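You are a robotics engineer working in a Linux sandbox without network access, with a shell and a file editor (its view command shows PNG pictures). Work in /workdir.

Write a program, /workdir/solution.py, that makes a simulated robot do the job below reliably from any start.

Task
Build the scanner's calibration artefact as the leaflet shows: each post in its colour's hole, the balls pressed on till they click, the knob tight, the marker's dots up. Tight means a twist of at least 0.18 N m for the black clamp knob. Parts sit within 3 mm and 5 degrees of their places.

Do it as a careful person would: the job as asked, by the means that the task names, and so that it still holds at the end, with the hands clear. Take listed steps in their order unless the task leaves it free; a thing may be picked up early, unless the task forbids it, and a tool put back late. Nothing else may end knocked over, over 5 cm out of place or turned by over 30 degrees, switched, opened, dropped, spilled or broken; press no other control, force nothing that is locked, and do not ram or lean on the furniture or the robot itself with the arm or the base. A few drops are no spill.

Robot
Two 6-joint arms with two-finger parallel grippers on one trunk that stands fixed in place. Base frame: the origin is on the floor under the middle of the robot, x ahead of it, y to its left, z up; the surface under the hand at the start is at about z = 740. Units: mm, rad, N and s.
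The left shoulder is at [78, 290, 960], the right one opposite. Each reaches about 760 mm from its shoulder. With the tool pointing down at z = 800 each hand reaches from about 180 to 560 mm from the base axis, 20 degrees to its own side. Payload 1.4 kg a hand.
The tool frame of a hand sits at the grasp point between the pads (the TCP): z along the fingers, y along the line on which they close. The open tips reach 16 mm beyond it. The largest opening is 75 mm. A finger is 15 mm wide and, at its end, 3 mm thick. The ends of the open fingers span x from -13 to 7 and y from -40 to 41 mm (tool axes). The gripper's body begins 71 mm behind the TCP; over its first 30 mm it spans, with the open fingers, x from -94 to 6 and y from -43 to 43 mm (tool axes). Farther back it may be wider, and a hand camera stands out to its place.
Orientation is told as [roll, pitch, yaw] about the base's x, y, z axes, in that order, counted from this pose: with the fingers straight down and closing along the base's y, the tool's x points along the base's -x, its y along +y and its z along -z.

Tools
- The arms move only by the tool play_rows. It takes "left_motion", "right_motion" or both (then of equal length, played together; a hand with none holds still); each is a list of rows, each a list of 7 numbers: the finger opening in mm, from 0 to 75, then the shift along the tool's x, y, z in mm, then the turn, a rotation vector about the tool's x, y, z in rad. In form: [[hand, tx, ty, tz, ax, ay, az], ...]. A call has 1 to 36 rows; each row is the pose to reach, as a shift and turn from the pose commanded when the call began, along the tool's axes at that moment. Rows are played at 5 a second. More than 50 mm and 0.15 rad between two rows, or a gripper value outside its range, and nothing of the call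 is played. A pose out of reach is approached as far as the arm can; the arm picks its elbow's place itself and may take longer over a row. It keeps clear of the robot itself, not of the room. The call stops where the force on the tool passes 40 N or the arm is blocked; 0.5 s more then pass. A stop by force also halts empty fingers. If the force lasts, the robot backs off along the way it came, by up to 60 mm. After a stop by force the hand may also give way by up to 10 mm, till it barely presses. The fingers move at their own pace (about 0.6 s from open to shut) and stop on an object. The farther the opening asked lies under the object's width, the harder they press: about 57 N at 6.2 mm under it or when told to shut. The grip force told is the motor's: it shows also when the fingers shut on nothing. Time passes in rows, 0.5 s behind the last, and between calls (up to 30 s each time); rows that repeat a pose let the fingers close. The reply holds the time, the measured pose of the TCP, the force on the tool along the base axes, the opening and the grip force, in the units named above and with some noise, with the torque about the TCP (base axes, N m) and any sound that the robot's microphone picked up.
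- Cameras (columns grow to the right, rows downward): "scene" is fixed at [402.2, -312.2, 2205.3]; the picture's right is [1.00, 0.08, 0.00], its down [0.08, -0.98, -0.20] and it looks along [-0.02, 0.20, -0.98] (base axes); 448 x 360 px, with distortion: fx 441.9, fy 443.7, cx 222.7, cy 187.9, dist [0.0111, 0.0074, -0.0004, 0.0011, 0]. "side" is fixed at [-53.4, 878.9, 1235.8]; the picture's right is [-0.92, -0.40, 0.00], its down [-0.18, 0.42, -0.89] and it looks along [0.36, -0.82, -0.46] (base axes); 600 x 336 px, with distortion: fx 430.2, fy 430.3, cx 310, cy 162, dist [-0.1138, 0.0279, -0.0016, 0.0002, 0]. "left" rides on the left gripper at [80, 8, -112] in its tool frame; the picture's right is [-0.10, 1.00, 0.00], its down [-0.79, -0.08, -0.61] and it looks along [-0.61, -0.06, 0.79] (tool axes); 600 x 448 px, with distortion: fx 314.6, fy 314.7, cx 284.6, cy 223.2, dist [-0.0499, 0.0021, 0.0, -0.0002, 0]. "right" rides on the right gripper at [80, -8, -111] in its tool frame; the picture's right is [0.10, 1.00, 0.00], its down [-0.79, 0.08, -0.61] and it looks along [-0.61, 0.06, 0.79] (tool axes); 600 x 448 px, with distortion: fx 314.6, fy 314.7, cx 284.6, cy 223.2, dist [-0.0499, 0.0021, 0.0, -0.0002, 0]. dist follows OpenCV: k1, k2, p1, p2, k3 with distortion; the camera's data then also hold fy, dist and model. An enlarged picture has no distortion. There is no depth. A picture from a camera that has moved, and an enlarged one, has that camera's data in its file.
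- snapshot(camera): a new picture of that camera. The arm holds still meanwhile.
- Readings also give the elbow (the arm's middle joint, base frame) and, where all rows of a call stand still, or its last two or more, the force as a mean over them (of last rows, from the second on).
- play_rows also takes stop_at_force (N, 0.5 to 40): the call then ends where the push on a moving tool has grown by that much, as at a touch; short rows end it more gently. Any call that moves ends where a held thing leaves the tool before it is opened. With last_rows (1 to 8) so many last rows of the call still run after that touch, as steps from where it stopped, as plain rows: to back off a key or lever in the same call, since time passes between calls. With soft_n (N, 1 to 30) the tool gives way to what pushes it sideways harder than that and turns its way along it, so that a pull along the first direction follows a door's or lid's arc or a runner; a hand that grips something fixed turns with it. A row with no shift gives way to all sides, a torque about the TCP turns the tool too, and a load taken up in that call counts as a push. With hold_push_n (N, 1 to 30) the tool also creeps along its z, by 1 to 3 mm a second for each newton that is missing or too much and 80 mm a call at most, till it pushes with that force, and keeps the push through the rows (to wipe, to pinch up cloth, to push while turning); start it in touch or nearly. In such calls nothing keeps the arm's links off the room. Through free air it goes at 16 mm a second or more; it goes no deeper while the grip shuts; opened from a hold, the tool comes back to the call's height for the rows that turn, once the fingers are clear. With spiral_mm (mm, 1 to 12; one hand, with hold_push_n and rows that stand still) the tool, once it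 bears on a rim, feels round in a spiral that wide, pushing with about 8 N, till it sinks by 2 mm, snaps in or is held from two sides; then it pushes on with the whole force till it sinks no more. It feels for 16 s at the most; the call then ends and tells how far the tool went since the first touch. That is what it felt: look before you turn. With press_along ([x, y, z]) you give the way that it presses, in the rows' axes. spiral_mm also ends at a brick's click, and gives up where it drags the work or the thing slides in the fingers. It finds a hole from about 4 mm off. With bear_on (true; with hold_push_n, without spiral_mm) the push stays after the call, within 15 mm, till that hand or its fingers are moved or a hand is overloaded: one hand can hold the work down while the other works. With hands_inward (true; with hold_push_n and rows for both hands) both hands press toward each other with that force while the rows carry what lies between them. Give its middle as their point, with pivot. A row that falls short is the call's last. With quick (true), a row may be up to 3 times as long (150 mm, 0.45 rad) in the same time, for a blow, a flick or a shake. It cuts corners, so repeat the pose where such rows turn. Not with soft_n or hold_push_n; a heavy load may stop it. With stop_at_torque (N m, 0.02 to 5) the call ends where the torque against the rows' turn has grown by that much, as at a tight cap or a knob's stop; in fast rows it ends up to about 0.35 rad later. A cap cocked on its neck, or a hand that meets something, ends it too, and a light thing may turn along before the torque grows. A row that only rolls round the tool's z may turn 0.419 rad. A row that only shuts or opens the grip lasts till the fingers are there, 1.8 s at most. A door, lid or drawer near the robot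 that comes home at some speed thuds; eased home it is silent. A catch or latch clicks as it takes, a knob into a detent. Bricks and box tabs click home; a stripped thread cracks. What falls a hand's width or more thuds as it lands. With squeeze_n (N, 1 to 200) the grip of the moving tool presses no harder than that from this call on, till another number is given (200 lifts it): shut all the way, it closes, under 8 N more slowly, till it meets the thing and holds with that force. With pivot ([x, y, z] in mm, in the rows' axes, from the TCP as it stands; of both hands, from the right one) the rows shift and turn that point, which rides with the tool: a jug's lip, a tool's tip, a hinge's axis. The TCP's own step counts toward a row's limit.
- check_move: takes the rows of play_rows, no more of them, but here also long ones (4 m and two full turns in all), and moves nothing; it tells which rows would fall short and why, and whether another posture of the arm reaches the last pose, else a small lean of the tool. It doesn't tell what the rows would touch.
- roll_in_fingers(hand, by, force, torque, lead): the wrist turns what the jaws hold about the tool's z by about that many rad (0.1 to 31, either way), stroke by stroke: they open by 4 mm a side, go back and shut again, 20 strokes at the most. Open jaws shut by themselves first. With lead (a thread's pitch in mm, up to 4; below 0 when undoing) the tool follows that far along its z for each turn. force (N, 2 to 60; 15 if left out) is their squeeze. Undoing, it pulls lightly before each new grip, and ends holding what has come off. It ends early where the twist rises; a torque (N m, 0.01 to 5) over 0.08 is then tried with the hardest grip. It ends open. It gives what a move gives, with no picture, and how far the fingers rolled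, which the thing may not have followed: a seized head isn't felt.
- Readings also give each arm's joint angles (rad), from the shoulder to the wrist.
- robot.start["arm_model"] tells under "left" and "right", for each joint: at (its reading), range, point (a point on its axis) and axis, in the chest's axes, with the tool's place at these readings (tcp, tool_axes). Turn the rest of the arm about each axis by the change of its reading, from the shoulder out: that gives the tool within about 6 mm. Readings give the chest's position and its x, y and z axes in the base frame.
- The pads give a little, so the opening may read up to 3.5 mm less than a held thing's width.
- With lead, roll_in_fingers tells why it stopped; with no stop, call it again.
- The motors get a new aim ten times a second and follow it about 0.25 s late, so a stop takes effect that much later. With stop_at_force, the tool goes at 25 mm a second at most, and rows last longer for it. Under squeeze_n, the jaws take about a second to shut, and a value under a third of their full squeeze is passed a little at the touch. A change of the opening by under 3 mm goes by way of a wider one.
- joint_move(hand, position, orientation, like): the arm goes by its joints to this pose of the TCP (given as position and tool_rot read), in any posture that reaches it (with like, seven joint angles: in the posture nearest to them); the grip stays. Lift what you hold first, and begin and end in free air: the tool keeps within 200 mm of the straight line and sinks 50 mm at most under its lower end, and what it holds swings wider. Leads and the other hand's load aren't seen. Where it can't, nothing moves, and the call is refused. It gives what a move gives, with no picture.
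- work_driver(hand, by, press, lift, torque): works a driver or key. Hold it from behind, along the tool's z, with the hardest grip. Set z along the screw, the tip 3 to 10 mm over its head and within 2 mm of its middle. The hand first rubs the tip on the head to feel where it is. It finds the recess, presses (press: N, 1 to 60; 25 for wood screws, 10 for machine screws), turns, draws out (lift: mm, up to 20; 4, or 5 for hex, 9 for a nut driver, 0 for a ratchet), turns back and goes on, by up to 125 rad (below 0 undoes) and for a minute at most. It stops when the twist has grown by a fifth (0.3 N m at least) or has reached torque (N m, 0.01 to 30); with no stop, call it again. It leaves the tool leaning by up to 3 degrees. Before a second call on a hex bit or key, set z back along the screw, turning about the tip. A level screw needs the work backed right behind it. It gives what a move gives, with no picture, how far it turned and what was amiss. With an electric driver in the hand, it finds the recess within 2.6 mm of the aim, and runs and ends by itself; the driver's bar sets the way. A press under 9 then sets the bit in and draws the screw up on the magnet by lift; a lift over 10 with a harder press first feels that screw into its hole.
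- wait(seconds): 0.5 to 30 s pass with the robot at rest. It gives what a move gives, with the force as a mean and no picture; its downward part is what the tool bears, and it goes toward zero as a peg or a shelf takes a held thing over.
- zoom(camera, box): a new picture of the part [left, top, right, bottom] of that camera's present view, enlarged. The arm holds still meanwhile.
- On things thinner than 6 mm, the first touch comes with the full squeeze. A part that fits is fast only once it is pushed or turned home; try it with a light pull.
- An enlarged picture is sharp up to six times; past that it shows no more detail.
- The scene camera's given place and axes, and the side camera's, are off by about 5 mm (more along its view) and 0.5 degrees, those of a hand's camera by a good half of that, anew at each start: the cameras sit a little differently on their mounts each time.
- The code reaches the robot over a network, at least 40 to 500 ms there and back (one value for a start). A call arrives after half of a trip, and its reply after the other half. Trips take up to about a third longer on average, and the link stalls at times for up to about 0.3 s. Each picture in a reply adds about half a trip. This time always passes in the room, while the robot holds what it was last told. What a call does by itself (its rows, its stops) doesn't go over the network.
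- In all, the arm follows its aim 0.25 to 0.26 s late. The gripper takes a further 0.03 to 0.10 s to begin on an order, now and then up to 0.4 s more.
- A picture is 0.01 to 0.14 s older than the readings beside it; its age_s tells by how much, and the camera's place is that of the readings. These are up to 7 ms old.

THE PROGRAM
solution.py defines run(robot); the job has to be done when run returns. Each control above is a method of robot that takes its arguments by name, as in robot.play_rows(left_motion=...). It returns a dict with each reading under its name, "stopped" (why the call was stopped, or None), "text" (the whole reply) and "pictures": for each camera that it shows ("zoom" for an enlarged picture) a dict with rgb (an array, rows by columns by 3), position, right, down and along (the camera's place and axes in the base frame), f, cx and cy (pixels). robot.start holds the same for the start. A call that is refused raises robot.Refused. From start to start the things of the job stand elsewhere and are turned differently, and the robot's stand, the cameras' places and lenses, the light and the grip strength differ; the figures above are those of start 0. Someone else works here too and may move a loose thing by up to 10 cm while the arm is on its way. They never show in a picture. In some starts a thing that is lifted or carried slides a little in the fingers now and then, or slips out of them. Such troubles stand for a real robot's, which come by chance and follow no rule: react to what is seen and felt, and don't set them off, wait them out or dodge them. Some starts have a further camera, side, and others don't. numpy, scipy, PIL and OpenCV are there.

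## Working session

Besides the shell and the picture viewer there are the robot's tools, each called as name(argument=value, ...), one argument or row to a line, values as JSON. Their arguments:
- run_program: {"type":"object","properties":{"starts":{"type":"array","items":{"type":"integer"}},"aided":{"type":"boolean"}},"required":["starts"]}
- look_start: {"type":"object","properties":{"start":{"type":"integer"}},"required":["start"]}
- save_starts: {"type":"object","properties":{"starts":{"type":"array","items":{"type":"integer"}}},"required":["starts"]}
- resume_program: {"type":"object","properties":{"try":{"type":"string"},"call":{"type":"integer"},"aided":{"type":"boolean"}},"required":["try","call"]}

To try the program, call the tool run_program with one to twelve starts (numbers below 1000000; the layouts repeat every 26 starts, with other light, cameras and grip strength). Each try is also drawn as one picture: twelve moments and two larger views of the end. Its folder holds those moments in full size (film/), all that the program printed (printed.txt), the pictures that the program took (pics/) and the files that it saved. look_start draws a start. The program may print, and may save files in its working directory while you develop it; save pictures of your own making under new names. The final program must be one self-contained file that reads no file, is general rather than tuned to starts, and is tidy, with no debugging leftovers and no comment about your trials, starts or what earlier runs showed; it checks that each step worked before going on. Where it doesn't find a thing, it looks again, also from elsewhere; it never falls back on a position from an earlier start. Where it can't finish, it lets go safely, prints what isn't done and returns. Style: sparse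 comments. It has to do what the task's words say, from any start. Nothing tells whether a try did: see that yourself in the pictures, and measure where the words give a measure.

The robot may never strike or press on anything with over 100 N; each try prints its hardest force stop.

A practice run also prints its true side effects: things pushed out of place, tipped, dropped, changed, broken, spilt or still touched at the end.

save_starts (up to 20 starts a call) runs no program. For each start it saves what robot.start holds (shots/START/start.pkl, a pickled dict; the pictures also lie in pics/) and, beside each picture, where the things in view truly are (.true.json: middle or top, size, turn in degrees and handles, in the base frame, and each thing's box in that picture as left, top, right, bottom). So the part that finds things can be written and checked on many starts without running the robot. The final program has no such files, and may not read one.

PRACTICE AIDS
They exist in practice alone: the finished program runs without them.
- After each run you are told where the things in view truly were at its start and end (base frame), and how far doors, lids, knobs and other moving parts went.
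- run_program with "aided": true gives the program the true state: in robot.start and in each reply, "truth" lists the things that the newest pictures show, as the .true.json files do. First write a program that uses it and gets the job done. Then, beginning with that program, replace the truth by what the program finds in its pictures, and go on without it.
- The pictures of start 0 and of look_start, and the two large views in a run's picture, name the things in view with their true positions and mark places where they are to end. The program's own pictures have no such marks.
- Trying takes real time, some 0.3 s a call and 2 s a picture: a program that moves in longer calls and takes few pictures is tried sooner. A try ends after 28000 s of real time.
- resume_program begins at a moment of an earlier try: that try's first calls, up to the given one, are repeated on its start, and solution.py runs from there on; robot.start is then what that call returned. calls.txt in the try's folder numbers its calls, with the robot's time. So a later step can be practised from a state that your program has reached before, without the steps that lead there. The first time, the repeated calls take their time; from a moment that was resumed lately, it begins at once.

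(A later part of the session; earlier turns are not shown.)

```bash
cd /workdir && cat src/h_world.py src/j_plan.py src/x_dev.py src/z_run.py
```

```text
class Thing:
    def __init__(self, kind, T):
        self.kind, self.shape, self.T, self.inspected = kind, SHAPES[kind], T, False

    @property
    def middle(self):
        return apply(self.T, self.shape.middle)


class Eye:
    """A hand's camera, and the calibration of its arm from sightings of things that were surveyed."""

    def __init__(self, robot, arm):
        self.robot, self.arm, self.sightings = robot, arm, []
        data = robot.start["pictures"][arm.hand]
        self.lens, self.cast = View(data), colour_cast(data["rgb"])
        self.told = inv(self.lens.T) @ read_pose(robot.start, arm.hand)
        fit = Fit([Picture(data, self.cast)], finger_shape(arm.width), inv(arm.mount), [2.0] * 3 + [0.004] * 3, search=5)
        arm.mount = inv(fit.T)

    @property
    def T(self):
        return self.arm.T @ self.arm.mount

    def picture(self, at=None, span=None):
        """A picture from the hand; with at and span (mm), an enlarged one of that spot."""
        hand, lens = self.arm.hand, self.lens
        if at is None:
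            reply = self.robot.snapshot(camera=hand)
        else:
            P = apply(inv(self.T), at)
            half = lens.size / 2 * np.clip(span * lens.f[0] / abs(P[2]) / lens.size[1], 0.2, 1.0)
            middle = np.clip(lens.pixel(P), half, lens.size - half)
            corners = [int(v) for v in (*(middle - half), *(middle + half))]
            reply = self.robot.zoom(camera=hand, box=corners)
        picture = Picture(reply["pictures"][hand if at is None else "zoom"], self.cast)
        before = self.arm.T  # dev
        self.arm.q = ik(hand, picture.T @ self.told)[0]
        if norm(gap(before, self.arm.T)[:3]) > 0.4: note("CREPT", self.arm.T[:3, 3] - before[:3, 3])  # dev
        picture.T = self.T
        return picture

    def hiding(self, things=()):
        """The hand and these things, in the camera's axes."""
        back = inv(self.T)
        return [(hand_shape(round(self.arm.width)), inv(self.arm.mount))] + [(t.shape, back @ t.T) for t in things]

    def learn(self, seen, known, noise):
        """Fit the arm's offsets anew, with one more thing seen at one pose (camera axes) and known at another."""
        arm = self.arm
        self.sightings.append((arm.q + arm.slack, arm.mount @ seen, known, np.array(noise, float)))
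        x = np.r_[arm.offset, arm.shift]
        prior = np.r_[np.full(6, 0.05), 10.0, 10.0, 1.5] ** -2
        for stage in range(5):
            A, b = np.diag(prior), -prior * x
            for q, X, W, sigma in self.sightings:
                points, axes, T = arm_frames(arm.hand, q + x[:6])
                S = T @ X
                J = np.c_[np.vstack([np.cross(axes, S[:3, 3] - points).T, axes.T]), np.eye(6)[:, :3]] / sigma[:, None]
                e = np.r_[W[:3, 3] - S[:3, 3] - x[6:], turn_of(W @ inv(S))] / sigma
                w = 1 / (1 + e @ e / 30) if stage > 1 else 1.0
                A, b = A + w * J.T @ J, b + w * J.T @ e
            x += np.linalg.solve(A, b)
        arm.offset, arm.shift = x[:6], x[6:]


def wide_fit(picture, shape, guess, others, search, rolls, sizes):
    """The best of several fits, started turned about the line of sight and nearer or farther."""
    middle, starts = apply(guess, shape.middle), []
    for roll, size in itertools.product(rolls, sizes):
        T = shifted(pose(R=turn(roll * unit(middle))) @ guess, (size - 1) * middle)
        trace = Trace(picture, shape, T, others)
        if len(trace.P) > 8:
            score, grid = trace.shifts(search * trace.scale)
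            mid = trace.uv.mean(0)
            starts.append((score.max(), pose(R=swing(picture.ray(mid), picture.ray(mid + grid[score.argmax()]))) @ T))
    fits = []
    for T in [T for _, T in sorted(starts, key=lambda s: -s[0])[:3]] or [guess]:
        for _ in range(2):
            fit = Fit([picture], shape, T, [15] * 3 + [0.08] * 3, others)
            T = fit.T
        fits.append(fit)
    return max(fits, key=lambda f: f.support)


# The way that a ball's collar points. Votes are for each of a set of ways, in the camera's axes.

WAYS = directions(3000)[600:]


def in_view(fit, P):
    seen = fit.pictures[0].inside(fit.pictures[0].pixel(P), 2)
    for other, S in fit.others:
        back = inv(S)
        seen &= other.first_hit(back[:3, 3], apply(back, P), 1.0)[0] > 1.01
    return seen


def edge_votes(fit, ways):
    """Sharp edges along the collar's rim and sides."""
    picture, centre = fit.pictures[0], apply(fit.T, BALL_Z * UP)
    scale, sight, D = picture.f[0] / norm(centre), unit(centre), ways[:, None]
    u, a = unit(np.cross(D, sight)), np.linspace(0, 2 * np.pi, 32, endpoint=False)[:, None]
    out = np.cos(a) * u + np.sin(a) * np.cross(D, u)
    sides = [h * D + s * COLLAR * u for h in (15.0, 16.3, 17.6, 18.9) for s in (-1, 1)]
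    P, along = np.hstack([BALL_Z * D + COLLAR * out, *sides]), np.hstack([np.cross(D, out), *[D] * 8])
    length = np.c_[1.57 * ((out @ sight < 0) | (D @ sight < 0)), np.full((len(D), 8), 2.0)]
    beside = np.linalg.norm(np.cross(P, sight), axis=-1) - BALL_R
    length *= (np.abs(beside) > 0.3 + 2.5 / scale) & ((beside > 0) | (P @ sight < 0))
    length[length > 0] *= in_view(fit, centre + P[length > 0])
    uv = picture.pixel(centre + P)
    tangent = (picture.pixel(centre + P + along) - uv) / scale
    normal, near = unit(tangent)[..., ::-1] * [1, -1], max(1.0, 0.5 * scale)

    def slope(k):
        a, b = (sample(picture.vivid, uv + (k + d) * normal) for d in (-1, 1))
        return np.sqrt(((a - b) ** 2).mean(-1)) / (4 + 0.024 * (a + b).mean(-1))

    edge = np.maximum(np.max([slope(k) for k in (-near, 0, near)], 0) - 0.35 * (slope(-near - 3) + slope(near + 3)), 0)
    return ((edge / (1 + edge) - np.where(beside > 0, 0.2, 0.35)) * length * np.linalg.norm(tangent, axis=-1)).sum(1)


def colour_votes(fit, ways):
    """Colours beside the sphere that are no mere shade of its surroundings."""
    picture, centre = fit.pictures[0], apply(fit.T, BALL_Z * UP)
    ring = circle(np.zeros(3), centre, 1.0, 0.07)[0]
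    P = np.arange(BALL_R + 0.7, BALL_R + 5.6, 0.7)[:, None, None] * ring
    close, far = (np.log(sample(picture.smooth, picture.pixel(centre + Q)) + 8) for Q in (P, np.array([24 * ring, 27 * ring])))
    d = close[:, None] - np.vstack([np.roll(far, k, 1) for k in range(-10, 11, 5)])
    light = d.mean(-1)
    odd = (3 * d.var(-1) / (0.02 + 0.04 * np.abs(light)) ** 2 + (np.maximum(light, 0) / 0.08) ** 2).min(1).ravel()
    P, across = P.reshape(-1, 3), unit(np.cross(ways, centre))
    x, y, facing = unit(np.cross(centre, across)) @ P.T, across @ P.T, np.abs(ways @ unit(centre))[:, None]
    end = BALL_Z * np.sqrt(1 - facing ** 2) + facing * np.sqrt(np.maximum(COLLAR ** 2 - y * y, 0))
    return ((np.abs(y) < COLLAR) & (x > 0) & (x < end)) @ ((odd / (1 + odd) - 0.35) * in_view(fit, centre + P))


def pointed(T, way):
    """A ball's pose, turned about its centre so that its collar points that way."""
    R = swing(-T[:3, 2], way) @ T[:3, :3]
    return pose(apply(T, BALL_Z * UP) - BALL_Z * R[:, 2], R)


# Room for the hands, and the choice of grips.

CELL, CORNER = 2.0, np.array([-300.0, -1000.0])
SWELL = (3, 6, 12, 24)
WALL = 650.0
LEANS = {"ball": 0.42, "knob": 0.0}


class Relief:
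    """The heights of everything in the room, as maps swollen sideways by several margins."""

    def __init__(self, things):
        xy = CORNER + CELL * np.dstack(np.meshgrid(np.arange(650), np.arange(1000), indexing="ij"))
        x, y = xy[..., 0], np.abs(xy[..., 1])
        z = np.select([np.hypot(x - 60, y - 300) < 55, (x < 150) & (y < 435)], [1000, 855], TABLE_Z).astype(np.float32)
        for thing in things:
            P = apply(thing.T, thing.shape.skin)
            (a, b), (c, d) = self.cell(P.min(0) - 4), self.cell(P.max(0) + 4)
            part = xy[a:c, b:d].reshape(-1, 2)
            if len(part):
                z[a:c, b:d] = np.maximum(z[a:c, b:d], ground([thing], np.c_[part, part[:, 0]]).reshape(c - a, d - b))
        self.maps = [cv2.dilate(z, cv2.getStructuringElement(cv2.MORPH_ELLIPSE, (r + 1 - r % 2,) * 2)) for r in SWELL]

    @staticmethod
    def cell(P):
        return np.clip((P[..., :2] - CORNER) / CELL + 0.5, 0, [649, 999]).astype(int)

    def clearance(self, P, level):
        """How far points lie above whatever is near them."""
        cells = self.cell(P)
        return P[..., 2] - self.maps[level][cells[..., 0], cells[..., 1]]


@functools.lru_cache(None)
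def hand_points(width):
    """Points on the fingers, the body, the camera and the wrist, and the room that each needs below it."""
    palm = [(x, y, -66) for x in np.linspace(-94, 6, 7) for y in np.linspace(-45, 45, 7)]
    lumps = [Globe(r, at).skin() for r, at in ((38, (88, 0, -122)), (52, WRIST_IN_TOOL), (55, (-44, 0, -240)))]
    P = np.unique(np.vstack([hand_shape(width).skin, palm, *lumps]).round(1), axis=0)
    return P, 1.2 + 0.045 * (16 - P[:, 2])


def part_width(kind):
    return float(np.ptp(SHAPES[kind].skin[:, 1]))


def opening(kind):
    return min(75, round(part_width(kind)) + 18)


def symmetries(kind):
    n = 24 if is_round(kind) else 4 if kind == "marker" else 2
    return np.array([pose(R=rz(2 * np.pi * k / n)) for k in range(n)])


@functools.lru_cache(None)
def grips(kind):
    """Tool poses in the part's axes, all closing along its y, and how poor a hold each one gives."""
    top = SHAPES[kind].skin[:, 2].max()
    points = {"block": [(x, z, 11, abs(x) / 15 + (z - 6) / 4) for x in (-14, 0, 14) for z in (6, 7.5, 9, 10.5)],
              "marker": [(x, z, d, abs(x) / 10 + abs(z - 11) / 8 + d / 10) for x in (-6, 0, 6) for z in (11, 15) for d in (7, 11)],
              "knob": [(0, 18, d, d / 10) for d in (7, 11)],
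              "ball": [(0, BALL_Z, d, d / 6) for d in (4, 8)],
              "post": [(0, z, d, d / 6 + abs(z - 0.62 * top) / 40) for z in np.arange(top - 16, 27, -7) for d in (4, 10, 12)]}
    hand = hand_points(opening(kind))[0]
    poses, costs = [], []
    for x, z, depth, cost in points[family(kind)]:
        for lean in np.radians(np.arange(-48, 49, 6) if family(kind) == "block" else np.arange(-180, 180, 6)):
            G = pose([x, 0, z], tool_axes(0, lean)) @ pose([2, 0, -depth])
            if SHAPES[kind].distance(apply(G, hand)).min() > 4:
                poses.append(G)
                costs.append(cost)
    return np.array(poses), np.array(costs)


def stance_cost(arm, relief, T, width, lean=0.25, spare=0.05):
    """How poor each of a stack of tool poses is: little reach or room to spare, or leaning otherwise than by lean."""
    higher = T.copy()
    higher[..., 2, 3] += 35
    margin = np.minimum(arm.reach(T)[1], arm.reach(higher)[1] + 0.03)
    able = (margin > spare) & (T[..., 2, 2] < 3 * (0.05 - spare) - 0.55)
    cost = np.full(margin.shape, np.inf)
    if able.any():
        S, (points, room) = T[able], hand_points(width)
        P = np.einsum("nij,kj->nki", S[:, :3, :3], points) + S[:, None, :3, 3]
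        free = [((relief.clearance(P, level) > room) & (np.abs(P[..., 1]) < WALL)).all(1) for level in range(3)]
        leans = np.arctan2(-S[:, 2, 0], -S[:, 2, 2])
        q = arm.reach(S)[0]
        cost[able] = (np.select(free[::-1], [0, 0.7, 3], np.inf) + 4 * ramp(margin[able], 0.2, 0.05) ** 2 + 0.3 * np.abs(q[:, 5]) +
                      np.abs(q[:, 4] - np.pi / 2) + 4 * (leans - lean) ** 2 + 20 * S[:, 2, 1] ** 2)
    return cost


class Rest:
    """A part's pose, with the cost of holding it there for each arm, grip and equivalent pose."""

    def __init__(self, arms, relief, kind, T, lean=0.25):
        self.poses = T @ symmetries(kind)
        self.tools = self.poses[None] @ grips(kind)[0][:, None]
        self.cost = np.array([stance_cost(arm, relief, self.tools, opening(kind), lean) for arm in arms])

    def ban(self, a, T):
        near = np.linalg.norm(self.tools[..., :3, 3] - T[:3, 3], axis=-1) < 10
        self.cost[a][near & ((self.tools[..., :3, :3] * T[:3, :3]).sum((-1, -2)) > 2.97)] = np.inf


Move = collections.namedtuple("Move", "cost part arm grip target final")


def plan(arms, relief, part, goal, spots, allowed):
    """The first move of the cheapest way to the goal, if need be by way of rests on the table."""
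    kind = part.kind
    G, holds = grips(kind)
    here = Rest(arms, relief, kind, part.T)
    rests = [Rest(arms, relief, kind, goal, LEANS.get(kind, 0.25))]
    rests[0].cost *= 1.5
    for _ in range(40):
        best = np.array([rest.cost.min(-1) for rest in rests])
        left = np.r_[0, np.full(len(rests) - 1, np.inf)]
        for _ in range(3):
            left[1:] = (best[1:] + (best + left[:, None, None]).min(0) + holds).min((1, 2)) + 4
        total = best + left[:, None, None] + here.cost.min(-1) + holds
        n, a, g = np.unravel_index(total.argmin(), total.shape)
        if total[n, a, g] > 10 and len(rests) == 1 and len(spots):
            for R in RESTS[family(kind)][:2 if part.T[2, 2] < -0.3 else 1]:
                for yaw in np.radians([0] if is_round(kind) and R[2, 2] > 0.99 else np.arange(0, 180, 30)):
                    T = resting(kind, rz(yaw) @ R, (0, 0), [])
                    rests += [Rest(arms, relief, kind, shifted(T, [*xy, 0])) for xy in spots]
            continue
        if not np.isfinite(total[n, a, g]):
            break
        ends = [(rest, rest.cost[a, g].argmin()) for rest in (here, rests[n])]
        refused = [(rest, s) for rest, s in ends if not allowed(arms[a], rest.tools[g, s])]
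        for rest, s in refused:
            rest.ban(a, rest.tools[g, s])
        if not refused:
            grip = inv(part.T) @ here.tools[g, ends[0][1]]
            return Move(total[n, a, g], part, arms[a], grip, rests[n].tools[g, ends[1][1]] @ inv(grip), n == 0)
    return Move(np.inf, part, None, None, None, False)

import pickle, time, sys
np.set_printoptions(precision=2, suppress=True, linewidth=220)
LOG = []
DEV = {}
def note(*a):
    r = DEV.get('robot')
    print(f"[{r.n if r else 0}]", *[f"{v:.2f}" if isinstance(v, float) else v for v in a], file=DEV.setdefault('out', None) or DEV.__setitem__('out', open('notes.txt', 'w')) or DEV['out'], flush=True)
def keep(tag, **k):
    LOG.append(dict(tag=tag, **k))
class Pk(pickle.Pickler):
    def persistent_id(self, o):
        if isinstance(o, Counted): return ('robot', 0)
        if isinstance(o, type) and globals().get(o.__name__) is o: return ('class', o.__name__)
        if isinstance(o, Step): return ('step', STEPS.index(o))
        if isinstance(o, Shape):
            for k, s in SHAPES.items():
                if s is o: return ('shape', k)
class Up(pickle.Unpickler):
    def persistent_load(self, p):
        return {'robot': lambda k: DEV.get('robot'), 'class': lambda k: globals()[k], 'shape': lambda k: SHAPES[k], 'step': lambda k: STEPS[k]}[p[0]](p[1])
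def dump():
    pickle.dump(LOG, open('log.pkl', 'wb'))
def save(job, name, **more):
    job.more = more; job.call = DEV['robot'].n
    with open(name + '.pkl', 'wb') as f: Pk(f).dump(job)
    note('SAVED', name)
def load_job(f):
    job = Up(open('/workdir/runs/' + f + '.pkl', 'rb')).load()
    if 'robot' in DEV: DEV['robot'].n = job.call
    for arm, eye in job.eyes.items():
        if not hasattr(eye, 'told'):
            st = pickle.load(open('/workdir/shots/%s/start.pkl' % f.split('/')[0].split('start')[1], 'rb'))
            eye.told = inv(eye.lens.T) @ read_pose(st, arm.hand)
    return job
def extra(r):
    return ' | '.join(l for l in r['text'].split('\n') if not l.startswith(('stops so far', 'left_', 'right_', 'chest', 'time_s', 'left joints', 'right joints')))
class Counted:
    def __init__(self, robot):
        self._r = robot; self.n = 0; self.start = robot.start; self.Refused = robot.Refused; DEV['robot'] = self; self.truth = robot.start.get('truth')
    def __getattr__(self, k):
        f = getattr(self._r, k)
        def g(**kw):
            self.n += 1
            r = f(**kw)
            if r.get('truth'): self.truth = r['truth']
            for p in r.get('pictures', {}).values(): p['call'] = self.n
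            if k not in ('snapshot', 'zoom', 'check_move') and extra(r).strip(): note('   reply', k, extra(r)[:260])
            return r
        return g
_pi = Picture.__init__
def _pinit(self, data, cast):
    _pi(self, data, cast); self.call = data.get('call')
Picture.__init__ = _pinit
_fi = Fit.__init__
def _finit(self, pictures, shape, guess, sigma, others=(), search=0.0):
    _fi(self, pictures, shape, guess, sigma, others, search)
    if getattr(pictures[0], 'call', None):
        name = lambda s: next((k for k, v in SHAPES.items() if v is s), None) or ('hand' if len(s.solids) == 7 else 'asm')
        keep(sys._getframe(1).f_code.co_name, calls=[p.call for p in pictures], cast=pictures[0].cast, kind=name(shape), n=len(shape.solids), guess=guess, sigma=sigma, X=self.T,
             support=self.support, others=[(name(s), T, len(s.solids), float(s.skin[:, 1][s.skin[:, 2] > 10].max() * 2 - 4.4) if name(s) == 'hand' else 0) for s, T in others], cam=pictures[0].T, middle=shape.middle)
Fit.__init__ = _finit
NAMES = {'artefact base': 'base', 'long post': 'blue post', 'medium post': 'yellow post', 'short post': 'red post', 'large step block': 'grey block',
         'medium step block': 'orange block', 'small step block': 'green block', 'dot marker block': 'marker', 'reference ball': 'ball', 'black clamp knob': 'knob'}
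def tru(name):
    t = [(x['centre'], x.get('yaw'), x.get('tilt')) for x in DEV['robot'].truth or [] if NAMES.get(x['name']) == name]
    return t


def run(robot):
    robot = Counted(robot)  # dev
    job = Job(robot)
    try:
        job.work()
    except (Trouble, robot.Refused) as error:
        print("Stopped:", error)
    finally:  # dev
        dump()  # dev
    job.close()
    left = [step.kind for step in STEPS if step not in job.built]
    print("Not done: " + ", ".join(left) if left else "The artefact is built.")
```

```bash
cd /workdir && sed -n 1,290p src/k_job.py
```

```text
class Step:
    """A part's place on the base, the height over it at which the part first engages, and the pushes that seat it."""

    def __init__(self, kind, place, entry, forces):
        self.kind, self.T, self.entry, self.forces = kind, pose(place), entry, forces

    def holds(self, goal, T):
        d = gap(goal, T)
        return norm(d[:2]) < 2.5 and abs(d[2]) < 2.5 and norm(d[3:]) < (0.14 if self.kind == "ball" else 0.07)

    def goal(self, B, T):
        """The pose in its place on a base at B that is nearest to a part's pose T."""
        S = B @ self.T
        if is_round(self.kind):
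            return pose(S[:3, 3], swing(T[:3, 2], S[:3, 2]) @ T[:3, :3])
        return max(S @ symmetries(self.kind), key=lambda C: C[:3, 0] @ T[:3, 0])


STEPS = ([Step(colour + " block", (62, 40, i * THICK), STUD_TOP - i * THICK, [5]) for i, colour in enumerate(BLOCKS)] +
         [Step("knob", (*STUD, 3 * THICK), STUD_TOP - 3 * THICK, [4]), Step("marker", (*FRAME, 0), 7, [6])] +
         [Step(colour + " post", (*at, -SPIGOT), SPIGOT, [6, 14]) for colour, at in HOLES] +
         [Step("ball", (*at, POSTS[colour] - SPIGOT - TIP), TIP, [6, 10, 14, 17]) for colour, at in HOLES])
ENOUGH = {"block": 0.44, "marker": 0.35, "knob": 0.25, "post": 0.35, "ball": 0.35}
TIGHT = 0.35
MISSES = [np.zeros(3)] * 3 + [rz(2.4 * k) @ [0.9 + 0.12 * k, 0, 0] for k in range(9)]


def longest(flags):
    """The indices of the longest run of true flags."""
    labels, count = ndimage.label(np.asarray(flags, bool))
    return max((np.flatnonzero(labels == k + 1) for k in range(count)), key=len, default=np.zeros(0, int))


class Job:
    def __init__(self, robot):
        self.robot = robot
        self.arms = [Arm(robot, hand) for hand in HANDS]
        self.eyes = {arm: Eye(robot, arm) for arm in self.arms}
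        self.fixed, self.loose, self.built = [], [], []
        self.base, self.spots, self.ghosts = None, [], []
        self.held, self.holder, self.H, self.plain, self.placed = None, None, None, 0.0, None

    def assembly(self):
        """The base with what is built on it."""
        thing = Thing("base", self.base.T)
        thing.shape = Shape(thing.shape.solids + [solid.moved(step.T[:3, 3]) for step in self.built
                                                  for solid in SHAPES[step.kind].solids])
        return thing

    def things(self, but=None):
        return self.fixed + [self.assembly()] + [t for t in self.loose if t is not but and t is not self.held]

    # Survey and calibration

    def overview(self):
        """A sharp picture of the table from the scene camera."""
        whole = View(self.robot.snapshot(camera="scene")["pictures"]["scene"])
        table = np.array(list(itertools.product(np.arange(150, 750, 15), np.arange(-660, 650, 15), [750])))
        uv = whole.pixel(apply(inv(whole.T), table))
        uv = uv[whole.inside(uv)]
        size = whole.size * whole.f[0] / (whole.T[2, 3] - TABLE_Z)
        counts = np.ceil((np.ptp(uv, axis=0) - 4) / (size - 4)).astype(int)
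        tiles = []
        for corner in itertools.product(*map(np.linspace, uv.min(0), uv.max(0) - size, counts)):
            if ((uv >= np.add(corner, 2)) & (uv <= corner + size - 2)).all(1).any():
                corners = [int(v) for v in (*corner, *(corner + size + 1))]
                tiles.append(View(self.robot.zoom(camera="scene", box=corners)["pictures"]["zoom"]))
        return Picture(stitch(whole, tiles), colour_cast(whole.rgb))

    def survey(self):
        picture = self.overview()
        self.fixed, self.loose = [], [t for t in (self.held, self.placed) if t]
        for kind in ("leaflet", "beige tray", "blue tray"):
            self.fixed.append(find(picture, kind, 1, self.fixed)[0][1])
        self.base = find(picture, "base", 1, self.fixed)[0][1]
        wanted = collections.Counter(step.kind for step in STEPS if step not in self.built)
        for kind, count in (wanted - collections.Counter(t.kind for t in self.loose)).items():
            self.loose += self.likeliest(picture, kind, count)
        chart = Chart(picture, TABLE_Z, 4.0)
        bare = cv2.blur(chart.flat.colour("table") * chart.seen, (15, 15))
        self.spots = chart.xy[::10, ::10][bare[::10, ::10] > 0.6]

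    def likeliest(self, picture, kind, count):
        """Parts of a kind in a picture; less likely are overturned ones, and those that a hand has looked for in vain."""
        rests = RESTS[family(kind)][:1 if kind == "ball" else None]
        found = []
        for score, thing in find(picture, kind, count, self.things(), rests):
            misses = sum(t.kind == kind and norm(gap(t.T, thing.T)[:3]) < 12 for t in self.ghosts)
            found.append((score * 0.5 ** misses, thing))
        found.sort(key=lambda f: -f[0])
        note("found", kind, [(round(s, 2), t.middle.round().tolist(), round(t.T[2, 2])) for s, t in found[:count + 1]])  # dev
        return [thing for _, thing in found[:count]]

    def calibrate(self, arm):
        eye, middle = self.eyes[arm], self.base.T[:3, 3]
        outward = np.arctan2(middle[1] - 300 * SIDE[arm.hand], middle[0] - 60)
        for yaw, lean in ((0, 0.15), (0.9, 0.35), (-0.9, 0.35)):
            self.travel(arm, pose(middle, tool_axes(outward + yaw, lean)) @ pose([45, 0, -150]), land=False)
            picture, base = eye.picture(), self.assembly()
            fit = wide_fit(picture, base.shape, inv(picture.T) @ base.T, eye.hiding(), 45,
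                           np.radians([-8, -4, 0, 4, 8]), (0.94, 1, 1.06))
            note("calibrate", arm.hand, fit.support)  # dev
            if fit.support > 0.5:
                eye.learn(fit.T, base.T, [0.7] * 3 + [0.003] * 3)

    # Moving

    def travel(self, arm, T, land=True):
        """Go to a pose, rising over whatever is in the way. The other arm parks first."""
        self.park(but=arm)
        if arm.parked:
            self.move(arm, arm.at(np.r_[min(arm.solve(T)[0], 0), PARK[1:]]), False)
        self.move(arm, T, land)

    def park(self, but=None):
        for arm in self.arms:
            if arm is not but and not arm.parked:
                self.move(arm, arm.at(np.r_[min(arm.q[0], 0), PARK[1:]]), False)
                self.move(arm, arm.at(PARK), False)

    def move(self, arm, T, land):
        relief, goal = Relief(self.things()), arm.solve(T)
        points, room = hand_points(round(max(arm.grip, arm.width)))
        if self.held and self.holder is arm:
            load = apply(self.H, self.held.shape.skin)
            points, room = np.vstack([points, load]), np.r_[room, np.zeros(len(load))]
        count = 2 + int(np.abs((goal - arm.q) * [550, 450, 300, 250, 250, 250]).max() / 36)
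        poses = [arm.at(q) for q in np.linspace(arm.q, goal, count)]
        rise = [max(0, (22 + room - relief.clearance(apply(S, points), 3)).max()) for S in poses]
        over = [shifted(S, dz * UP) for S, dz in zip(poses, ndimage.maximum_filter1d(rise, 5))]
        path = arm.line(poses[0], over[0], 25) + [arm.solve(S) for S in over]
        stopped = arm.play(path + path[-1:] * 2)
        if land and not stopped and norm(arm.T[:3, 3] - T[:3, 3]) > 12:
            stopped = arm.glide(T, 14)
        if stopped:
            raise Trouble(stopped)

    # Looking

    def near(self, part):
        return [t for t in self.things(part) if norm(t.middle - part.middle) < t.shape.reach + 160]

    def views(self, arm, part, R):
        """Take the hand to poses from which it sees a part: first with its axes R, then from other sides."""
        relief, count = Relief(self.things()), 0
        for yaw in (0, 0.9, -0.9, 0.45, -0.45, 1.5, -1.5):
            T = pose(part.middle + 15 * UP, rz(yaw) @ R) @ pose([15, 0, -50])
            if not yaw or count < 3 and np.isfinite(stance_cost(arm, relief, T[None], 75)[0]) and arm.allows(T):
                self.travel(arm, T, land=False)
                count += 1
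                yield T

    def sight(self, arm, part, search, tilt=0.02):
        """A fit of a part to a new picture, and the pose that it gives."""
        eye = self.eyes[arm]
        picture = eye.picture(part.middle, 2 * (part.shape.reach + search) + 12)
        others, middle = eye.hiding(self.near(part)), pose(part.middle)

        def attempt(T):
            for reach in (search, 0):
                sigma = doubt(T, search / 2, min(search / 4, 5), tilt, 0.1)
                fit = Fit([picture], part.shape, inv(eye.T) @ T, sigma, others, reach)
                T = eye.T @ fit.T
            return fit

        fit = attempt(part.T)
        if tilt > 0.05 and fit.support < ENOUGH[family(part.kind)] + 0.15:
            starts = [middle @ pose(R=turn(v)) @ inv(middle) @ part.T for v in 0.14 * np.vstack([np.eye(3), -np.eye(3)])]
            fit = max([fit] + [attempt(T) for T in starts], key=lambda f: f.support)
        T = eye.T @ fit.T
        note("sight", part.kind, fit.support, T[:3, 3] - part.T[:3, 3], np.degrees(turn_of(T @ inv(part.T))))  # dev
        return fit, T

    def spot(self, arm, part, R):
        """Measure a loose part from above it. Tells whether it lies as was thought."""
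        eye, before, middle = self.eyes[arm], part.T, pose(part.shape.middle)
        steady = part.kind == "ball" or is_round(part.kind) and before[2, 2] > 0.99
        for _ in self.views(arm, part, R):
            fit, T = self.sight(arm, part, 22, 0.012 if steady else 0.1)
            if fit.support > ENOUGH[family(part.kind)]:
                break
        else:
            self.ghosts.append(Thing(part.kind, before))
            raise Lost(f"the {part.kind} is not where it was")
        if norm((T @ middle - before @ middle)[:3, 3]) < 12:
            eye.learn(fit.T @ middle, before @ middle, [3, 3, 2, 9, 9, 9])
        part.T = eye.T @ fit.T
        if part.kind == "ball" and not part.inspected:
            self.find_collar(arm, part)
        d = gap(before @ middle, part.T @ middle)
        return norm(d[:3]) < 8 and norm(d[3:5 if is_round(part.kind) else 6]) < 0.08

    def find_collar(self, arm, part):
        """Look at a ball from several sides. It stands on its collar unless that shows elsewhere."""
        outward = np.arctan2(part.middle[1] - 300 * SIDE[arm.hand], part.middle[0] - 60)
        votes = np.zeros(len(WAYS))
        for _ in self.views(arm, part, tool_axes(outward, 0.35)):
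            fit, _ = self.sight(arm, part, 8, 0.012)
            ways = WAYS @ self.eyes[arm].T[:3, :3]
            if fit.support > ENOUGH["ball"]:
                votes += edge_votes(fit, ways) + colour_votes(fit, ways)
            note("collar", votes.max(), WAYS[votes.argmax()], [t for t in tru("ball") if norm(t[0] - part.middle) < 30])  # dev
        part.T, part.inspected = pointed(part.T, WAYS[votes.argmax()] if votes.max() > 22 else -UP), True

    def sight_held(self, slack, picture=None):
        """Measure the held part's pose in the fingers; slack is how far it may have slid."""
        arm, part = self.holder, self.held
        eye = self.eyes[arm]
        if abs(arm.width - part_width(part.kind)) > 5:
            self.held = None
            raise Lost(f"the {part.kind} has slipped out")
        picture = picture or eye.picture(apply(arm.T @ self.H, part.shape.middle), 2 * part.shape.reach + 30)
        R = np.kron(np.eye(2), self.H[:3, :3])

        def attempt(H, slack):
            sigma = R.T @ np.diag(np.square([slack, 0.5, slack, slack / 200, slack / 40, slack / 200])) @ R
            return Fit([picture], part.shape, inv(arm.mount) @ H, sigma, eye.hiding(), slack)

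        fit = attempt(self.H, slack)
        if fit.support < max(0.8 * self.plain, ENOUGH[family(part.kind)]):
            fit = max([fit] + [attempt(arm.mount @ attempt(pose(R=ry(a)) @ self.H, 10).T, 3)
                               for a in np.radians(np.arange(-30, 31, 10))], key=lambda f: f.support)
        note("held", fit.support, gap(self.H, arm.mount @ fit.T) * [1, 1, 1, 57, 57, 57])  # dev
        self.H, self.plain = arm.mount @ fit.T, fit.support
        part.T = arm.T @ self.H

    def sight_base(self, arm, at, others, pictures=()):
        """The base's pose as this hand sees it, measured around a point of it."""
        eye, base = self.eyes[arm], self.assembly()
        pictures, others = [eye.picture(), *pictures], eye.hiding(others)
        base.shape.middle = at
        fit = Fit(pictures, base.shape, inv(eye.T) @ base.T, [3] * 3 + [0.012] * 3, others, 8)
        if fit.support < 0.45:
            fit = wide_fit(pictures[0], base.shape, inv(eye.T) @ base.T, others, 45, np.radians([-8, -4, 0, 4, 8]), [1])
            fit = Fit(pictures, base.shape, fit.T, [3] * 3 + [0.012] * 3, others)
        B = eye.T @ fit.T
        note("base", fit.support, gap(base.T, B) * [1, 1, 1, 57, 57, 57])  # dev
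        if fit.support < 0.4:
            raise Lost("the base is not where it was")
        if norm(apply(B, at) - apply(base.T, at)) > 10 or abs(wrap(heading(B) - heading(base.T))) > 0.045:
            self.base.T = pose([*B[:2, 3], base.T[2, 3]], rz(heading(B)))
        else:
            eye.learn(fit.T, base.T, [1.0] * 3 + [0.004] * 3)
        return B

    # Handling

    def plan(self, step):
        parts = [part for part in self.loose if part.kind == step.kind]
        if not parts:
            raise Lost(f"no {step.kind} is in sight")
        for spots in ([], self.free_spots()):
            moves = [plan(self.arms, Relief(self.things(part)), part, self.base.T @ step.T, spots, Arm.allows) for part in parts]
            move = min(moves, key=lambda m: m.cost)
            if move.cost < 10:
                break
        note("plan", step.kind, move.cost, move.arm and move.arm.hand, move.final)  # dev
        if not move.arm:
            raise Lost(f"no grip takes the {step.kind} to its place")
        return move

    def free_spots(self):
        relief = Relief(self.things())
        ring = circle(TABLE_Z * UP, UP, 35, 20)[0]
        return [xy for xy in self.spots if relief.clearance(np.vstack([ring, ring * [0.3, 0.3, 1]]) + [*xy, 0], 3).min() > -1]

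    def fetch(self, step):
        for _ in range(8):
            move = self.plan(step)
            move.arm.grip = opening(step.kind)
            if self.spot(move.arm, move.part, (move.part.T @ move.grip)[:3, :3]):
                break
        self.pick(move.arm, move.part, move.grip)
        return move

    def pick(self, arm, part, G):
        T, part.inspected = part.T @ G, False
        self.travel(arm, shifted(T, 45 * UP))
        arm.settle(shifted(T, 45 * UP))
        if arm.glide(shifted(T, 1.5 * UP)):
            raise Lost(f"the hand met something on its way to the {part.kind}")
        fit, seen = self.sight(arm, part, 6)
        if fit.support > 0.8 * ENOUGH[family(part.kind)]:
            part.T, T = seen, seen @ G
        for _ in range(3):
            dq, size = arm.correction((0, 0, 0), T[:3, 3])
            if size[1] < 2:
                break
```

```bash
cd /workdir && sed -n 290,560p src/k_job.py; cat src/i_find.py
```

```text
                break
            arm.trim(dq * (size > 1))
        arm.nudge((0, 0, 0), T[:3, 3], None if is_round(part.kind) else T, sink=False, within=0.8)
        arm.squeeze(0.0)
        note("shut", arm.width, gap(T, arm.T) * [1, 1, 1, 57, 57, 57])  # dev
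        if abs(arm.width - part_width(part.kind)) > 4:
            self.let_go(arm, part.kind)
            raise Lost(f"the fingers missed the {part.kind}")
        H = inv(arm.T) @ part.T
        self.held, self.holder, self.plain = part, arm, 0.0
        self.H = shifted(H, [0, -apply(H, part.shape.middle)[1], 0])
        arm.glide(shifted(arm.T, 35 * UP))
        self.sight_held(3)

    def let_go(self, arm, kind):
        arm.relax()
        arm.squeeze(opening(kind))
        self.held = None
        arm.glide(shifted(arm.T, 45 * UP))

    def stance(self, poses, lean):
        """The best of these poses for the part as it is held, or None."""
        arm, part = self.holder, self.held
        tools = poses @ inv(self.H)
        cost = stance_cost(arm, Relief(self.things()), tools, opening(part.kind), lean, 0.02)
        return next((poses[i] for i in np.argsort(cost)[:8] if np.isfinite(cost[i]) and arm.allows(tools[i])), None)

    def put_down(self, target=None):
        """Rest the held part on the table, at target if that can still be done."""
        arm, part = self.holder, self.held
        T = None if target is None else self.stance(target[None], 0.25)
        for R in RESTS[family(part.kind)] if T is None else []:
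            rests = [resting(part.kind, rz(yaw) @ R, (0, 0), []) for yaw in np.radians(np.arange(0, 360, 30))]
            T = self.stance(np.array([shifted(S, [*xy, 0]) for xy in self.free_spots() for S in rests]).reshape(-1, 4, 4), 0.25)
            if T is not None:
                break
        if T is None:
            raise Trouble(f"there is no room to put the {part.kind} down")
        self.travel(arm, shifted(T, 25 * UP) @ inv(self.H))
        self.sight_held(4)
        arm.settle(shifted(T, 20 * UP) @ inv(self.H))
        arm.glide(shifted(T, -4 * UP) @ inv(self.H), 4)
        part.T = shifted(T, ((arm.T @ self.H)[:3, 3] - T[:3, 3]) * [1, 1, 0])
        self.let_go(arm, part.kind)

    def height(self, goal):
        return (self.holder.T @ self.H)[2, 3] - goal[2, 3]

    def measure(self, step, slack):
        """The held part's goal, from a look at both it and the base."""
        arm, part = self.holder, self.held
        part.T = arm.T @ self.H
        picture = self.eyes[arm].picture(part.middle - (0.3 * part.shape.reach + 4) * UP, 2 * part.shape.reach + 50)
        self.sight_held(slack, picture)
        return step.goal(self.sight_base(arm, step.T[:3, 3] + step.entry * UP, [part], [picture]), part.T)

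    def aim(self, step, miss):
        """Hover with the held part just over its place, and line it up by sight. Returns its goal."""
        arm, level = self.holder, not is_round(step.kind)
        for look in range(5):
            goal = self.measure(step, 4 if look == 0 else 1)
            gate = goal[:3, 3] + miss + (step.entry - 1.5) * UP
            T = shifted(goal, (step.entry + 6) * UP) @ inv(self.H)
            d = gap(arm.T, T)
            note("aim", gate - (arm.T @ self.H)[:3, 3], np.degrees(turn_of(T @ inv(arm.T))))  # dev
            if norm(d[:3]) > 25 or norm(d[3:]) > 0.12:
                raise Trouble(f"the {step.kind} is far from its place")
            moved = (look == 0 or abs(self.height(goal) - step.entry - 6.5) > 4.5) and arm.settle(T)
            if not (arm.nudge(self.H[:3, 3], gate, T if level else None, within=0.45 + 0.1 * look) or moved):
                break
        return goal

    def sink(self, step, goal):
        """Lower an engaged part; where it sticks, the wrist wiggles under a light push."""
        arm, stuck = self.holder, 0
        while self.height(goal) > 2.5 and stuck < 4:
            before = self.height(goal)
            way = min(before + 2, 16)
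            arm.glide(shifted(arm.T, -way * UP), 4)
            if before - self.height(goal) < 0.4 * way - 1:
                stuck += 1
                arm.push(apply(arm.T, self.H[:3, 3]), 5, roll=0.8 if is_round(step.kind) else 1.0 + 0.4 * stuck)
                arm.relax()
            note("sink", self.height(goal), stuck)  # dev
            stuck += 0.3

    def seat(self, step):
        """Put the held part in its place; it is still held afterwards."""
        arm = self.holder
        for miss in MISSES:
            goal, arm.clicked = self.aim(step, miss), False
            arm.peck(self.H[:3, 3], self.height(goal) - step.entry + 9)
            note("pecked", (arm.T @ self.H)[:3, 3] - goal[:3, 3] - step.entry * UP)  # dev
            if self.height(goal) < step.entry - 3.5:
                arm.relax()
                if step.kind == "knob":
                    return
                self.sink(step, goal)
                for force in step.forces if self.height(goal) < 6 else ():
                    if not (step.kind == "ball" and arm.clicked and force > step.forces[0]):
                        arm.push(apply(arm.T, self.H[:3, 3]), force, shake=float(force < 14))
                        note("pressed", force, self.height(goal))  # dev
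                arm.relax()
                goal = self.measure(step, 3)
                note("IN PLACE?", gap(goal, self.held.T) * [1, 1, 1, 57, 57, 57], arm.clicked)  # dev
                if step.holds(goal, self.held.T) and (arm.clicked or step.kind != "ball"):
                    return
            arm.relax()
            arm.glide(shifted(arm.T, (step.entry + 7 - self.height(goal)) * UP))
        raise Trouble(f"the {step.kind} does not go in")

    def confirm(self, arm, step, part):
        """See that a part which was let go sits in its place."""
        for look in range(3):
            if look:
                arm.glide(shifted(arm.T @ pose(R=rz(0.2 * (-1) ** look)), 10 * UP))
            fit, T = self.sight(arm, part, 5, 0.04)
            goal = step.goal(self.sight_base(arm, step.T[:3, 3], [part]), T)
            note("PLACED", fit.support, gap(goal, T) * [1, 1, 1, 57, 57, 57])  # dev
            seen = fit.support > 0.7 * ENOUGH[family(part.kind)]
            if seen and (step.holds(goal, T) or part.kind == "ball" and norm(gap(goal, T)[:3]) < 7):
                return
        self.placed = None
        if not seen:
            raise Lost(f"the {part.kind} has left its place")
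        part.T = T
        raise Trouble(f"the {part.kind} is not home")

    # The knob

    def turning_stance(self, part):
        """The arm, the grip and the first and last yaw of the longest stroke about the stud."""
        relief, yaws = Relief(self.things(part)), np.radians(np.arange(360, -360, -6))
        foot, options = apply(self.base.T, [*STUD, 3 * THICK]), []
        for arm, lean in itertools.product(self.arms, np.radians(np.arange(0, 49, 6))):
            G = pose(18.5 * UP, tool_axes(0, lean)) @ pose([1, 0, -7])
            tools = np.array([pose(foot, rz(yaw)) @ G for yaw in yaws])
            run = longest(np.isfinite(stance_cost(arm, relief, tools, 50, 0, 0.07)))
            options.append((min(len(run), 34) - 14 * lean, arm, G, run, tools))
        for _, arm, G, run, tools in sorted(options, key=lambda o: -o[0])[:6]:
            probes = run[np.linspace(0, len(run) - 1, 2 + len(run) // 5).astype(int)] if len(run) else run
            probes = probes[longest([arm.allows(tools[i]) for i in probes])]
            if len(probes) and probes[-1] - probes[0] >= 3:
                return arm, G, yaws[probes[0]], yaws[probes[-1]]
        raise Trouble("no hand can turn the knob")

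    def tighten(self, step, part):
        """Screw the knob down, stroke by stroke, till two strokes in a row end on its torque."""
        arm, G, first, last = self.turning_stance(part)
        note("turning", arm.hand, np.degrees([first, last, np.arccos(-G[2, 2])]))  # dev
        arm.grip, stops, turned = 50, 0, 0.0
        self.travel(arm, pose(part.T[:3, 3] + 40 * UP, rz(first)) @ G)

        def sweep(start, end, sink, **options):
            line = [pose(foot - sink * t * UP, rz(start + t * (end - start))) @ G
                    for t in np.linspace(0, 1, 2 + int(abs(end - start) / 0.11))[1:]]
            path = arm.lead([arm.solve(T) for T in line])
            return arm.play(path + path[-1:], **options)

        while turned < 10 * 2 * np.pi:
            fit, T = self.sight(arm, part, 5, 0.01)
            axis = step.goal(self.sight_base(arm, step.T[:3, 3], [part]), T)[:3, 3]
            note("knob", fit.support, T[:3, 3] - axis, np.degrees(turned))  # dev
            if fit.support < 0.7 * ENOUGH["knob"] or norm((T[:3, 3] - axis)[:2]) > 6:
                self.placed = None
                raise Lost("the knob has left the stud")
            foot = axis + np.clip(T[2, 3] - axis[2], 0, 6) * UP
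            part.T, grasp = pose(foot), pose(foot, rz(first)) @ G
            if norm(grasp[:3, 3] - arm.T[:3, 3]) > 6:
                arm.glide(grasp)
            arm.nudge((0, 0, 0), grasp[:3, 3], sink=False, within=2.0)
            arm.squeeze(0.0)
            if abs(arm.width - part_width("knob")) > 4:
                self.let_go(arm, "knob")
                raise Trouble("the fingers missed the knob")
            stopped = sweep(first, last, 3.0, stop_at_torque=TIGHT)
            now = (first + last) / 2 + wrap(heading(arm.T @ inv(G)) - (first + last) / 2)
            note("stroke", np.degrees(first - now), arm.reply[arm.hand + "_torque"], stopped)  # dev
            turned += max(first - now, 0.3)
            stops = stops + 1 if "torque" in (stopped or "") and foot[2] - axis[2] < 3 else 0
            if stops > 1 and first - now < 0.6:
                self.let_go(arm, "knob")
                part.T = pose(axis)
                return arm
            arm.relax()
            arm.squeeze(50)
            sweep(now, first, 0.0)
        raise Trouble("the knob does not get tight")

    # The job

    def build(self, step):
        if not self.placed:
            move = self.fetch(step) if not self.held else None
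            arm, part = self.holder, self.held
            goal = self.stance(self.base.T @ step.T @ symmetries(step.kind), LEANS.get(step.kind, 0.25))
            if goal is None or (move and not move.final):
                return self.put_down(move.target if move and not move.final else None)
            self.travel(arm, shifted(goal, (step.entry + 10) * UP) @ inv(self.H))
            self.seat(step)
            part.T, self.placed = arm.T @ self.H, part
            self.let_go(arm, part.kind)
        part = self.placed
        self.confirm(self.tighten(step, part) if step.kind == "knob" else self.holder, step, part)
        self.loose, self.placed = [t for t in self.loose if t is not part], None
        self.built.append(step)

    def withdraw(self):
        """Lift the hands off whatever they are at."""
        for arm in self.arms:
            if not arm.parked:
                arm.relax()
                if not (self.held and self.holder is arm):
                    arm.squeeze(min(75, max(arm.grip, arm.width + 16)))
                arm.glide(shifted(arm.T, 45 * UP))

    def recover(self, trouble, again):
        self.withdraw()
        if isinstance(trouble, Lost):
            self.park()
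            self.survey()
        elif self.held and again:
            self.put_down()

    def work(self):
        for arm in self.arms:
            arm.play([PARK] * 3)
        self.survey()
        for arm in self.arms:
            self.calibrate(arm)
        save(self, "cal")  # dev
        for step in STEPS:
            self.finish(step)
            save(self, f"done{len(self.built)}")  # dev

    def finish(self, step):
        trouble, count = None, 0
        for _ in range(14):
            try:
                if trouble:
                    self.recover(trouble, count % 2 == 0)
                trouble = None
                self.build(step)
            except (Trouble, self.robot.Refused) as error:
                trouble, count = error, count + 1
                note("TROUBLE", repr(error), tru(step.kind))  # dev
                save(self, f"trouble{DEV['robot'].n}", trouble=repr(error))  # dev
            if step in self.built:
                return
        raise Trouble(f"gave up on the {step.kind}: {trouble}")

    def close(self):
        """Put down what is held and take the hands away."""
        for action in (self.withdraw, lambda: self.held and self.put_down(), self.park):
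            try:
                action()
            except (Trouble, self.robot.Refused) as error:
                print("While clearing away:", error)


# Finding the kit in a picture from above.

def stitch(whole, tiles):
    """One large picture without distortion, from a camera's picture and its enlargements."""
    f = float(np.median([tile.f[0] for tile in tiles]))
    corners = np.vstack([tile.ray([[0, 0], tile.size - 1])[:, :2] * f for tile in tiles])
    low, high = corners.min(0).round(), corners.max(0).round()
    uv = np.dstack(np.meshgrid(np.arange(low[0], high[0]), np.arange(low[1], high[1])))
    rays = np.dstack([uv / f, np.ones(uv.shape[:2])])
    coarse = sample(whole.rgb, whole.pixel(rays)).astype(np.float32)
    total, weights = 1e-3 * coarse, np.full(uv.shape[:2], 1e-3)
    for tile in tiles:
        at = tile.pixel(rays)
        weight = np.clip(np.minimum(at, tile.size - 1 - at).min(-1), 0, 8)
        part = cv2.remap(tile.rgb, *np.float32(at).transpose(2, 0, 1), cv2.INTER_CUBIC, borderMode=cv2.BORDER_REPLICATE)
        plain = (weight > 0) & (part.max(-1) < 245) & (coarse.max(-1) < 245)
        gain = np.median(coarse[plain].mean(-1) / (part[plain].mean(-1) + 1e-3)) if plain.any() else 1.0
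        total, weights = total + part * (gain * weight)[..., None], weights + weight
    rgb = np.float32(total / weights[..., None])
    return dict(rgb=rgb, gain=160 / np.median(rgb[weights > 1]), f=f, cx=-low[0], cy=-low[1],
                position=whole.T[:3, 3], right=whole.T[:3, 0], down=whole.T[:3, 1], along=whole.T[:3, 2])


class Chart:
    """A picture redrawn as a map of the plane at height z; columns are x, rows are y."""

    def __init__(self, picture, z, step):
        self.z, self.step = z, step
        self.xy = np.dstack(np.meshgrid(np.arange(120, 800, step), np.arange(-720, 720, step)))
        P = apply(inv(picture.T), np.dstack([self.xy, np.full(self.xy.shape[:2], z)]))
        uv = picture.pixel(P)
        self.seen = np.float32(picture.inside(uv) & (P[..., 2] > 0))
        rgb = sample(cv2.GaussianBlur(picture.smooth, (0, 0), 0.3 * step), uv)
        self.flat = Picture(dict(rgb=rgb, gain=picture.gain, f=1, cx=0, cy=0, position=UP,
                                 right=(1, 0, 0), down=(0, 1, 0), along=UP), picture.cast)
        self.grain = cv2.GaussianBlur(self.flat.grain() * self.seen[..., None], (0, 0), 0.7)

    def match(self, shape, T):
        """How well the shape, posed as T above the origin, fits at each point of the map."""
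        n = int(np.abs(apply(T, shape.skin)[:, :2]).max() / self.step) + 4
        eye = apply(inv(T), [0, 0, 1e4])
        P, _, across, _ = shape.edges(eye, self.step)
        P, across = apply(T, P), unit((across @ T[:3, :3].T)[:, :2])
        low = P[:, 2] < self.z + 25
        kernel = np.zeros((2 * n + 1, 2 * n + 1, 2), np.float32)
        double = np.c_[across[:, 0] ** 2 - across[:, 1] ** 2, 2 * across[:, 0] * across[:, 1]]
        np.add.at(kernel, tuple((P[low, 1::-1] / self.step + n).round().astype(int).T), double[low] / low.sum())
        heat = sum(cv2.filter2D(self.grain[..., k], -1, kernel[..., k]) for k in (0, 1))
        cells = np.dstack([*np.meshgrid(*[np.arange(-n, n + 1) * self.step] * 2), np.full(kernel.shape[:2], self.z)])
        names = shape.colours(eye, apply(inv(T), cells.reshape(-1, 3)))[1]
        colours = set(names) - {""}
        for name in colours:
            mask = np.float32(names == name).reshape(kernel.shape[:2])
            rim = cv2.dilate(mask, np.ones((7, 7))) - cv2.dilate(mask, np.ones((3, 3)))
            kernel = mask / mask.sum() - 0.5 * rim / max(rim.sum(), 1)
            heat += cv2.filter2D(self.flat.colour(name) * self.seen, -1, kernel) / len(colours)
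        return heat


def likeness(picture, shape, T, others=()):
    """How well the picture shows the shape's colours at pose T (camera axes), where no other thing explains them."""
    uv = picture.pixel(apply(T, shape.skin))
    uv = np.dstack(np.meshgrid(*np.linspace(uv.min(0), uv.max(0), 40).T)).reshape(-1, 2)
    uv = uv[picture.inside(uv)]
    if not len(uv):
        return 0.0
    rays, back = picture.ray(uv), inv(T)
    t, names = shape.colours(back[:3, 3], apply(back, rays))
    news = np.ones(len(uv))
    for other, S in others:
        depth, behind = other.colours(inv(S)[:3, 3], apply(inv(S), rays))
        news[behind == names] = 0.3
        names[depth < t] = ""
    shares = [(sample(picture.colour(name), uv[None])[0] * news)[names == name].mean()
              for name in set(names) - {""} if (names == name).sum() > 12]
    return float(np.mean(shares)) if shares else 0.0


def ground(things, P, solids=None):
    """Height of whatever lies under the points; solids=1 leaves out what stands up from a plate."""
    z = np.full(len(P), TABLE_Z)
    for thing in things:
        back = inv(thing.T)
        eye = apply(back, [*P[:, :2].mean(0), 1e5])
        for solid in thing.shape.solids[:solids]:
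            enter, leave = solid.cut(eye, apply(back, P * [1, 1, 0]) - eye)
            z = np.where(enter < leave, np.maximum(z, 1e5 * (1 - enter)), z)
    return z


def resting(kind, R, xy, supports):
    """The pose of a part, turned by R, with its middle over xy and lying on the supports."""
    shape = SHAPES[kind]
    P = (shape.skin - shape.middle) @ R.T
    foot = np.array([*xy, 0.0])
    if is_round(kind):
        z = ground(supports, foot + circle(np.zeros(3), UP, 5, 5, 8)[0], 1)
        foot[2] = np.median(z)
    else:
        sole = P[P[:, 2] < P[:, 2].min() + 1]
        sole = np.vstack([sole * k for k in (1, 0.85, 0.7, 0.5, 0.3)])
        A = np.c_[sole[:, :2], np.ones(len(sole))]
        a, b, foot[2] = optimize.linprog([0, 0, 1], -A, -ground(supports, sole + foot), bounds=(None, None)).x
        R = swing(UP, [-a, -b, 1]) @ R
    return pose(foot - P[:, 2].min() * UP - R @ shape.middle, R)


def doubt(T, shift, lift, tilt, spin):
    """Covariance of a pose that is sure to these amounts along and about the room's axes."""
    R = np.kron(np.eye(2), T[:3, :3])
    return R.T @ np.diag(np.square([shift, shift, lift, tilt, tilt, spin])) @ R


def peaks(heat, count, apart):
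    heat, found = heat.copy(), []
    for _ in range(count):
        row, column = np.unravel_index(heat.argmax(), heat.shape)
        found.append((row, column))
        cv2.circle(heat, (int(column), int(row)), int(apart), -9.0, -1)
    return found


def find(picture, kind, count, known, rests=None):
    """The likeliest things of a kind in a picture, with their scores; known things hide or carry them."""
    shape, camera = SHAPES[kind], inv(picture.T)
    loose = family(kind) in RESTS
    step, pitch = (1.5, 10) if loose else (3.0, 2)
    others = [(t.shape, camera @ t.T) for t in known]
    supports = [t for t in known if family(t.kind) in ("tray", "base")]
    found = []
    for R in rests or [np.eye(3)]:
        if loose:
            T = resting(kind, R, (0, 0), [])
            z = 4 + (apply(T, shape.middle)[2] if is_round(kind) else apply(T, shape.skin)[:, 2].max())
        else:
            T = pose([0, 0, TABLE_Z + PLATE * (kind == "base")])
            z = apply(T, shape.middle)[2]
        span = {"base": (0, 360), "tray": (-30, 30), "leaflet": (-30, 30)}.get(family(kind), (0, 180))
        yaws = np.radians(np.arange(*span, pitch + (kind == "base")))
        if is_round(kind) and abs(R[2, 2]) > 0.99:
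            yaws = yaws[:1]
        chart = Chart(picture, z, step)
        heat, best = np.full(chart.seen.shape, -9.0, np.float32), np.zeros(chart.seen.shape)
        for yaw in yaws:
            here = chart.match(shape, pose(R=rz(yaw)) @ T)
            best[here > heat], heat = yaw, np.maximum(heat, here)
        if loose:
            P = np.dstack([chart.xy, np.full(heat.shape, z)]).reshape(-1, 3)
            for t in known:
                if t.kind == "leaflet":
                    back = inv(t.T)
                    heat[np.isfinite(t.shape.first_hit(apply(back, picture.T[:3, 3]), apply(back, P))[0]).reshape(heat.shape)] = -9
        for cell in peaks(heat, count + (6 if loose else 1), 20 / step):
            flips = (0, np.pi) if loose and len(yaws) > 1 and abs(R[2, 2]) < 0.99 else (0,)
            tall = family(kind) == "post" and len(yaws) == 1
            slant = (picture.T[:2, 3] - chart.xy[cell]) / (picture.T[2, 3] - z)
            for flip, rise in itertools.product(flips, (-20, 0, 20) if tall else (0,)):
                turned, xy = rz(best[cell] + flip) @ R, chart.xy[cell] + rise * slant
                S = resting(kind, turned, xy, supports) if loose else pose([*xy, T[2, 3]], turned)
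                for search in (8 if tall else 4, 0):
                    fit = Fit([picture], shape, camera @ S, doubt(S, 8, 0.5, 0.01, 0.15), others, search)
                    S = picture.T @ fit.T
                    if loose:
                        S = resting(kind, rz(turn_of(S[:3, :3] @ turned.T)[2]) @ turned, apply(S, shape.middle)[:2], supports)
                odds = 1.0 if R[2, 2] > 0.99 or family(kind) == "post" else 0.75
                found.append((odds * fit.support * likeness(picture, shape, fit.T, others), Thing(kind, S)))
    kept = []
    for score, thing in sorted(found, key=lambda f: -f[0]):
        if all(norm(thing.middle - t.middle) > 16 for _, t in kept):
            kept.append((score, thing))
    return kept
```

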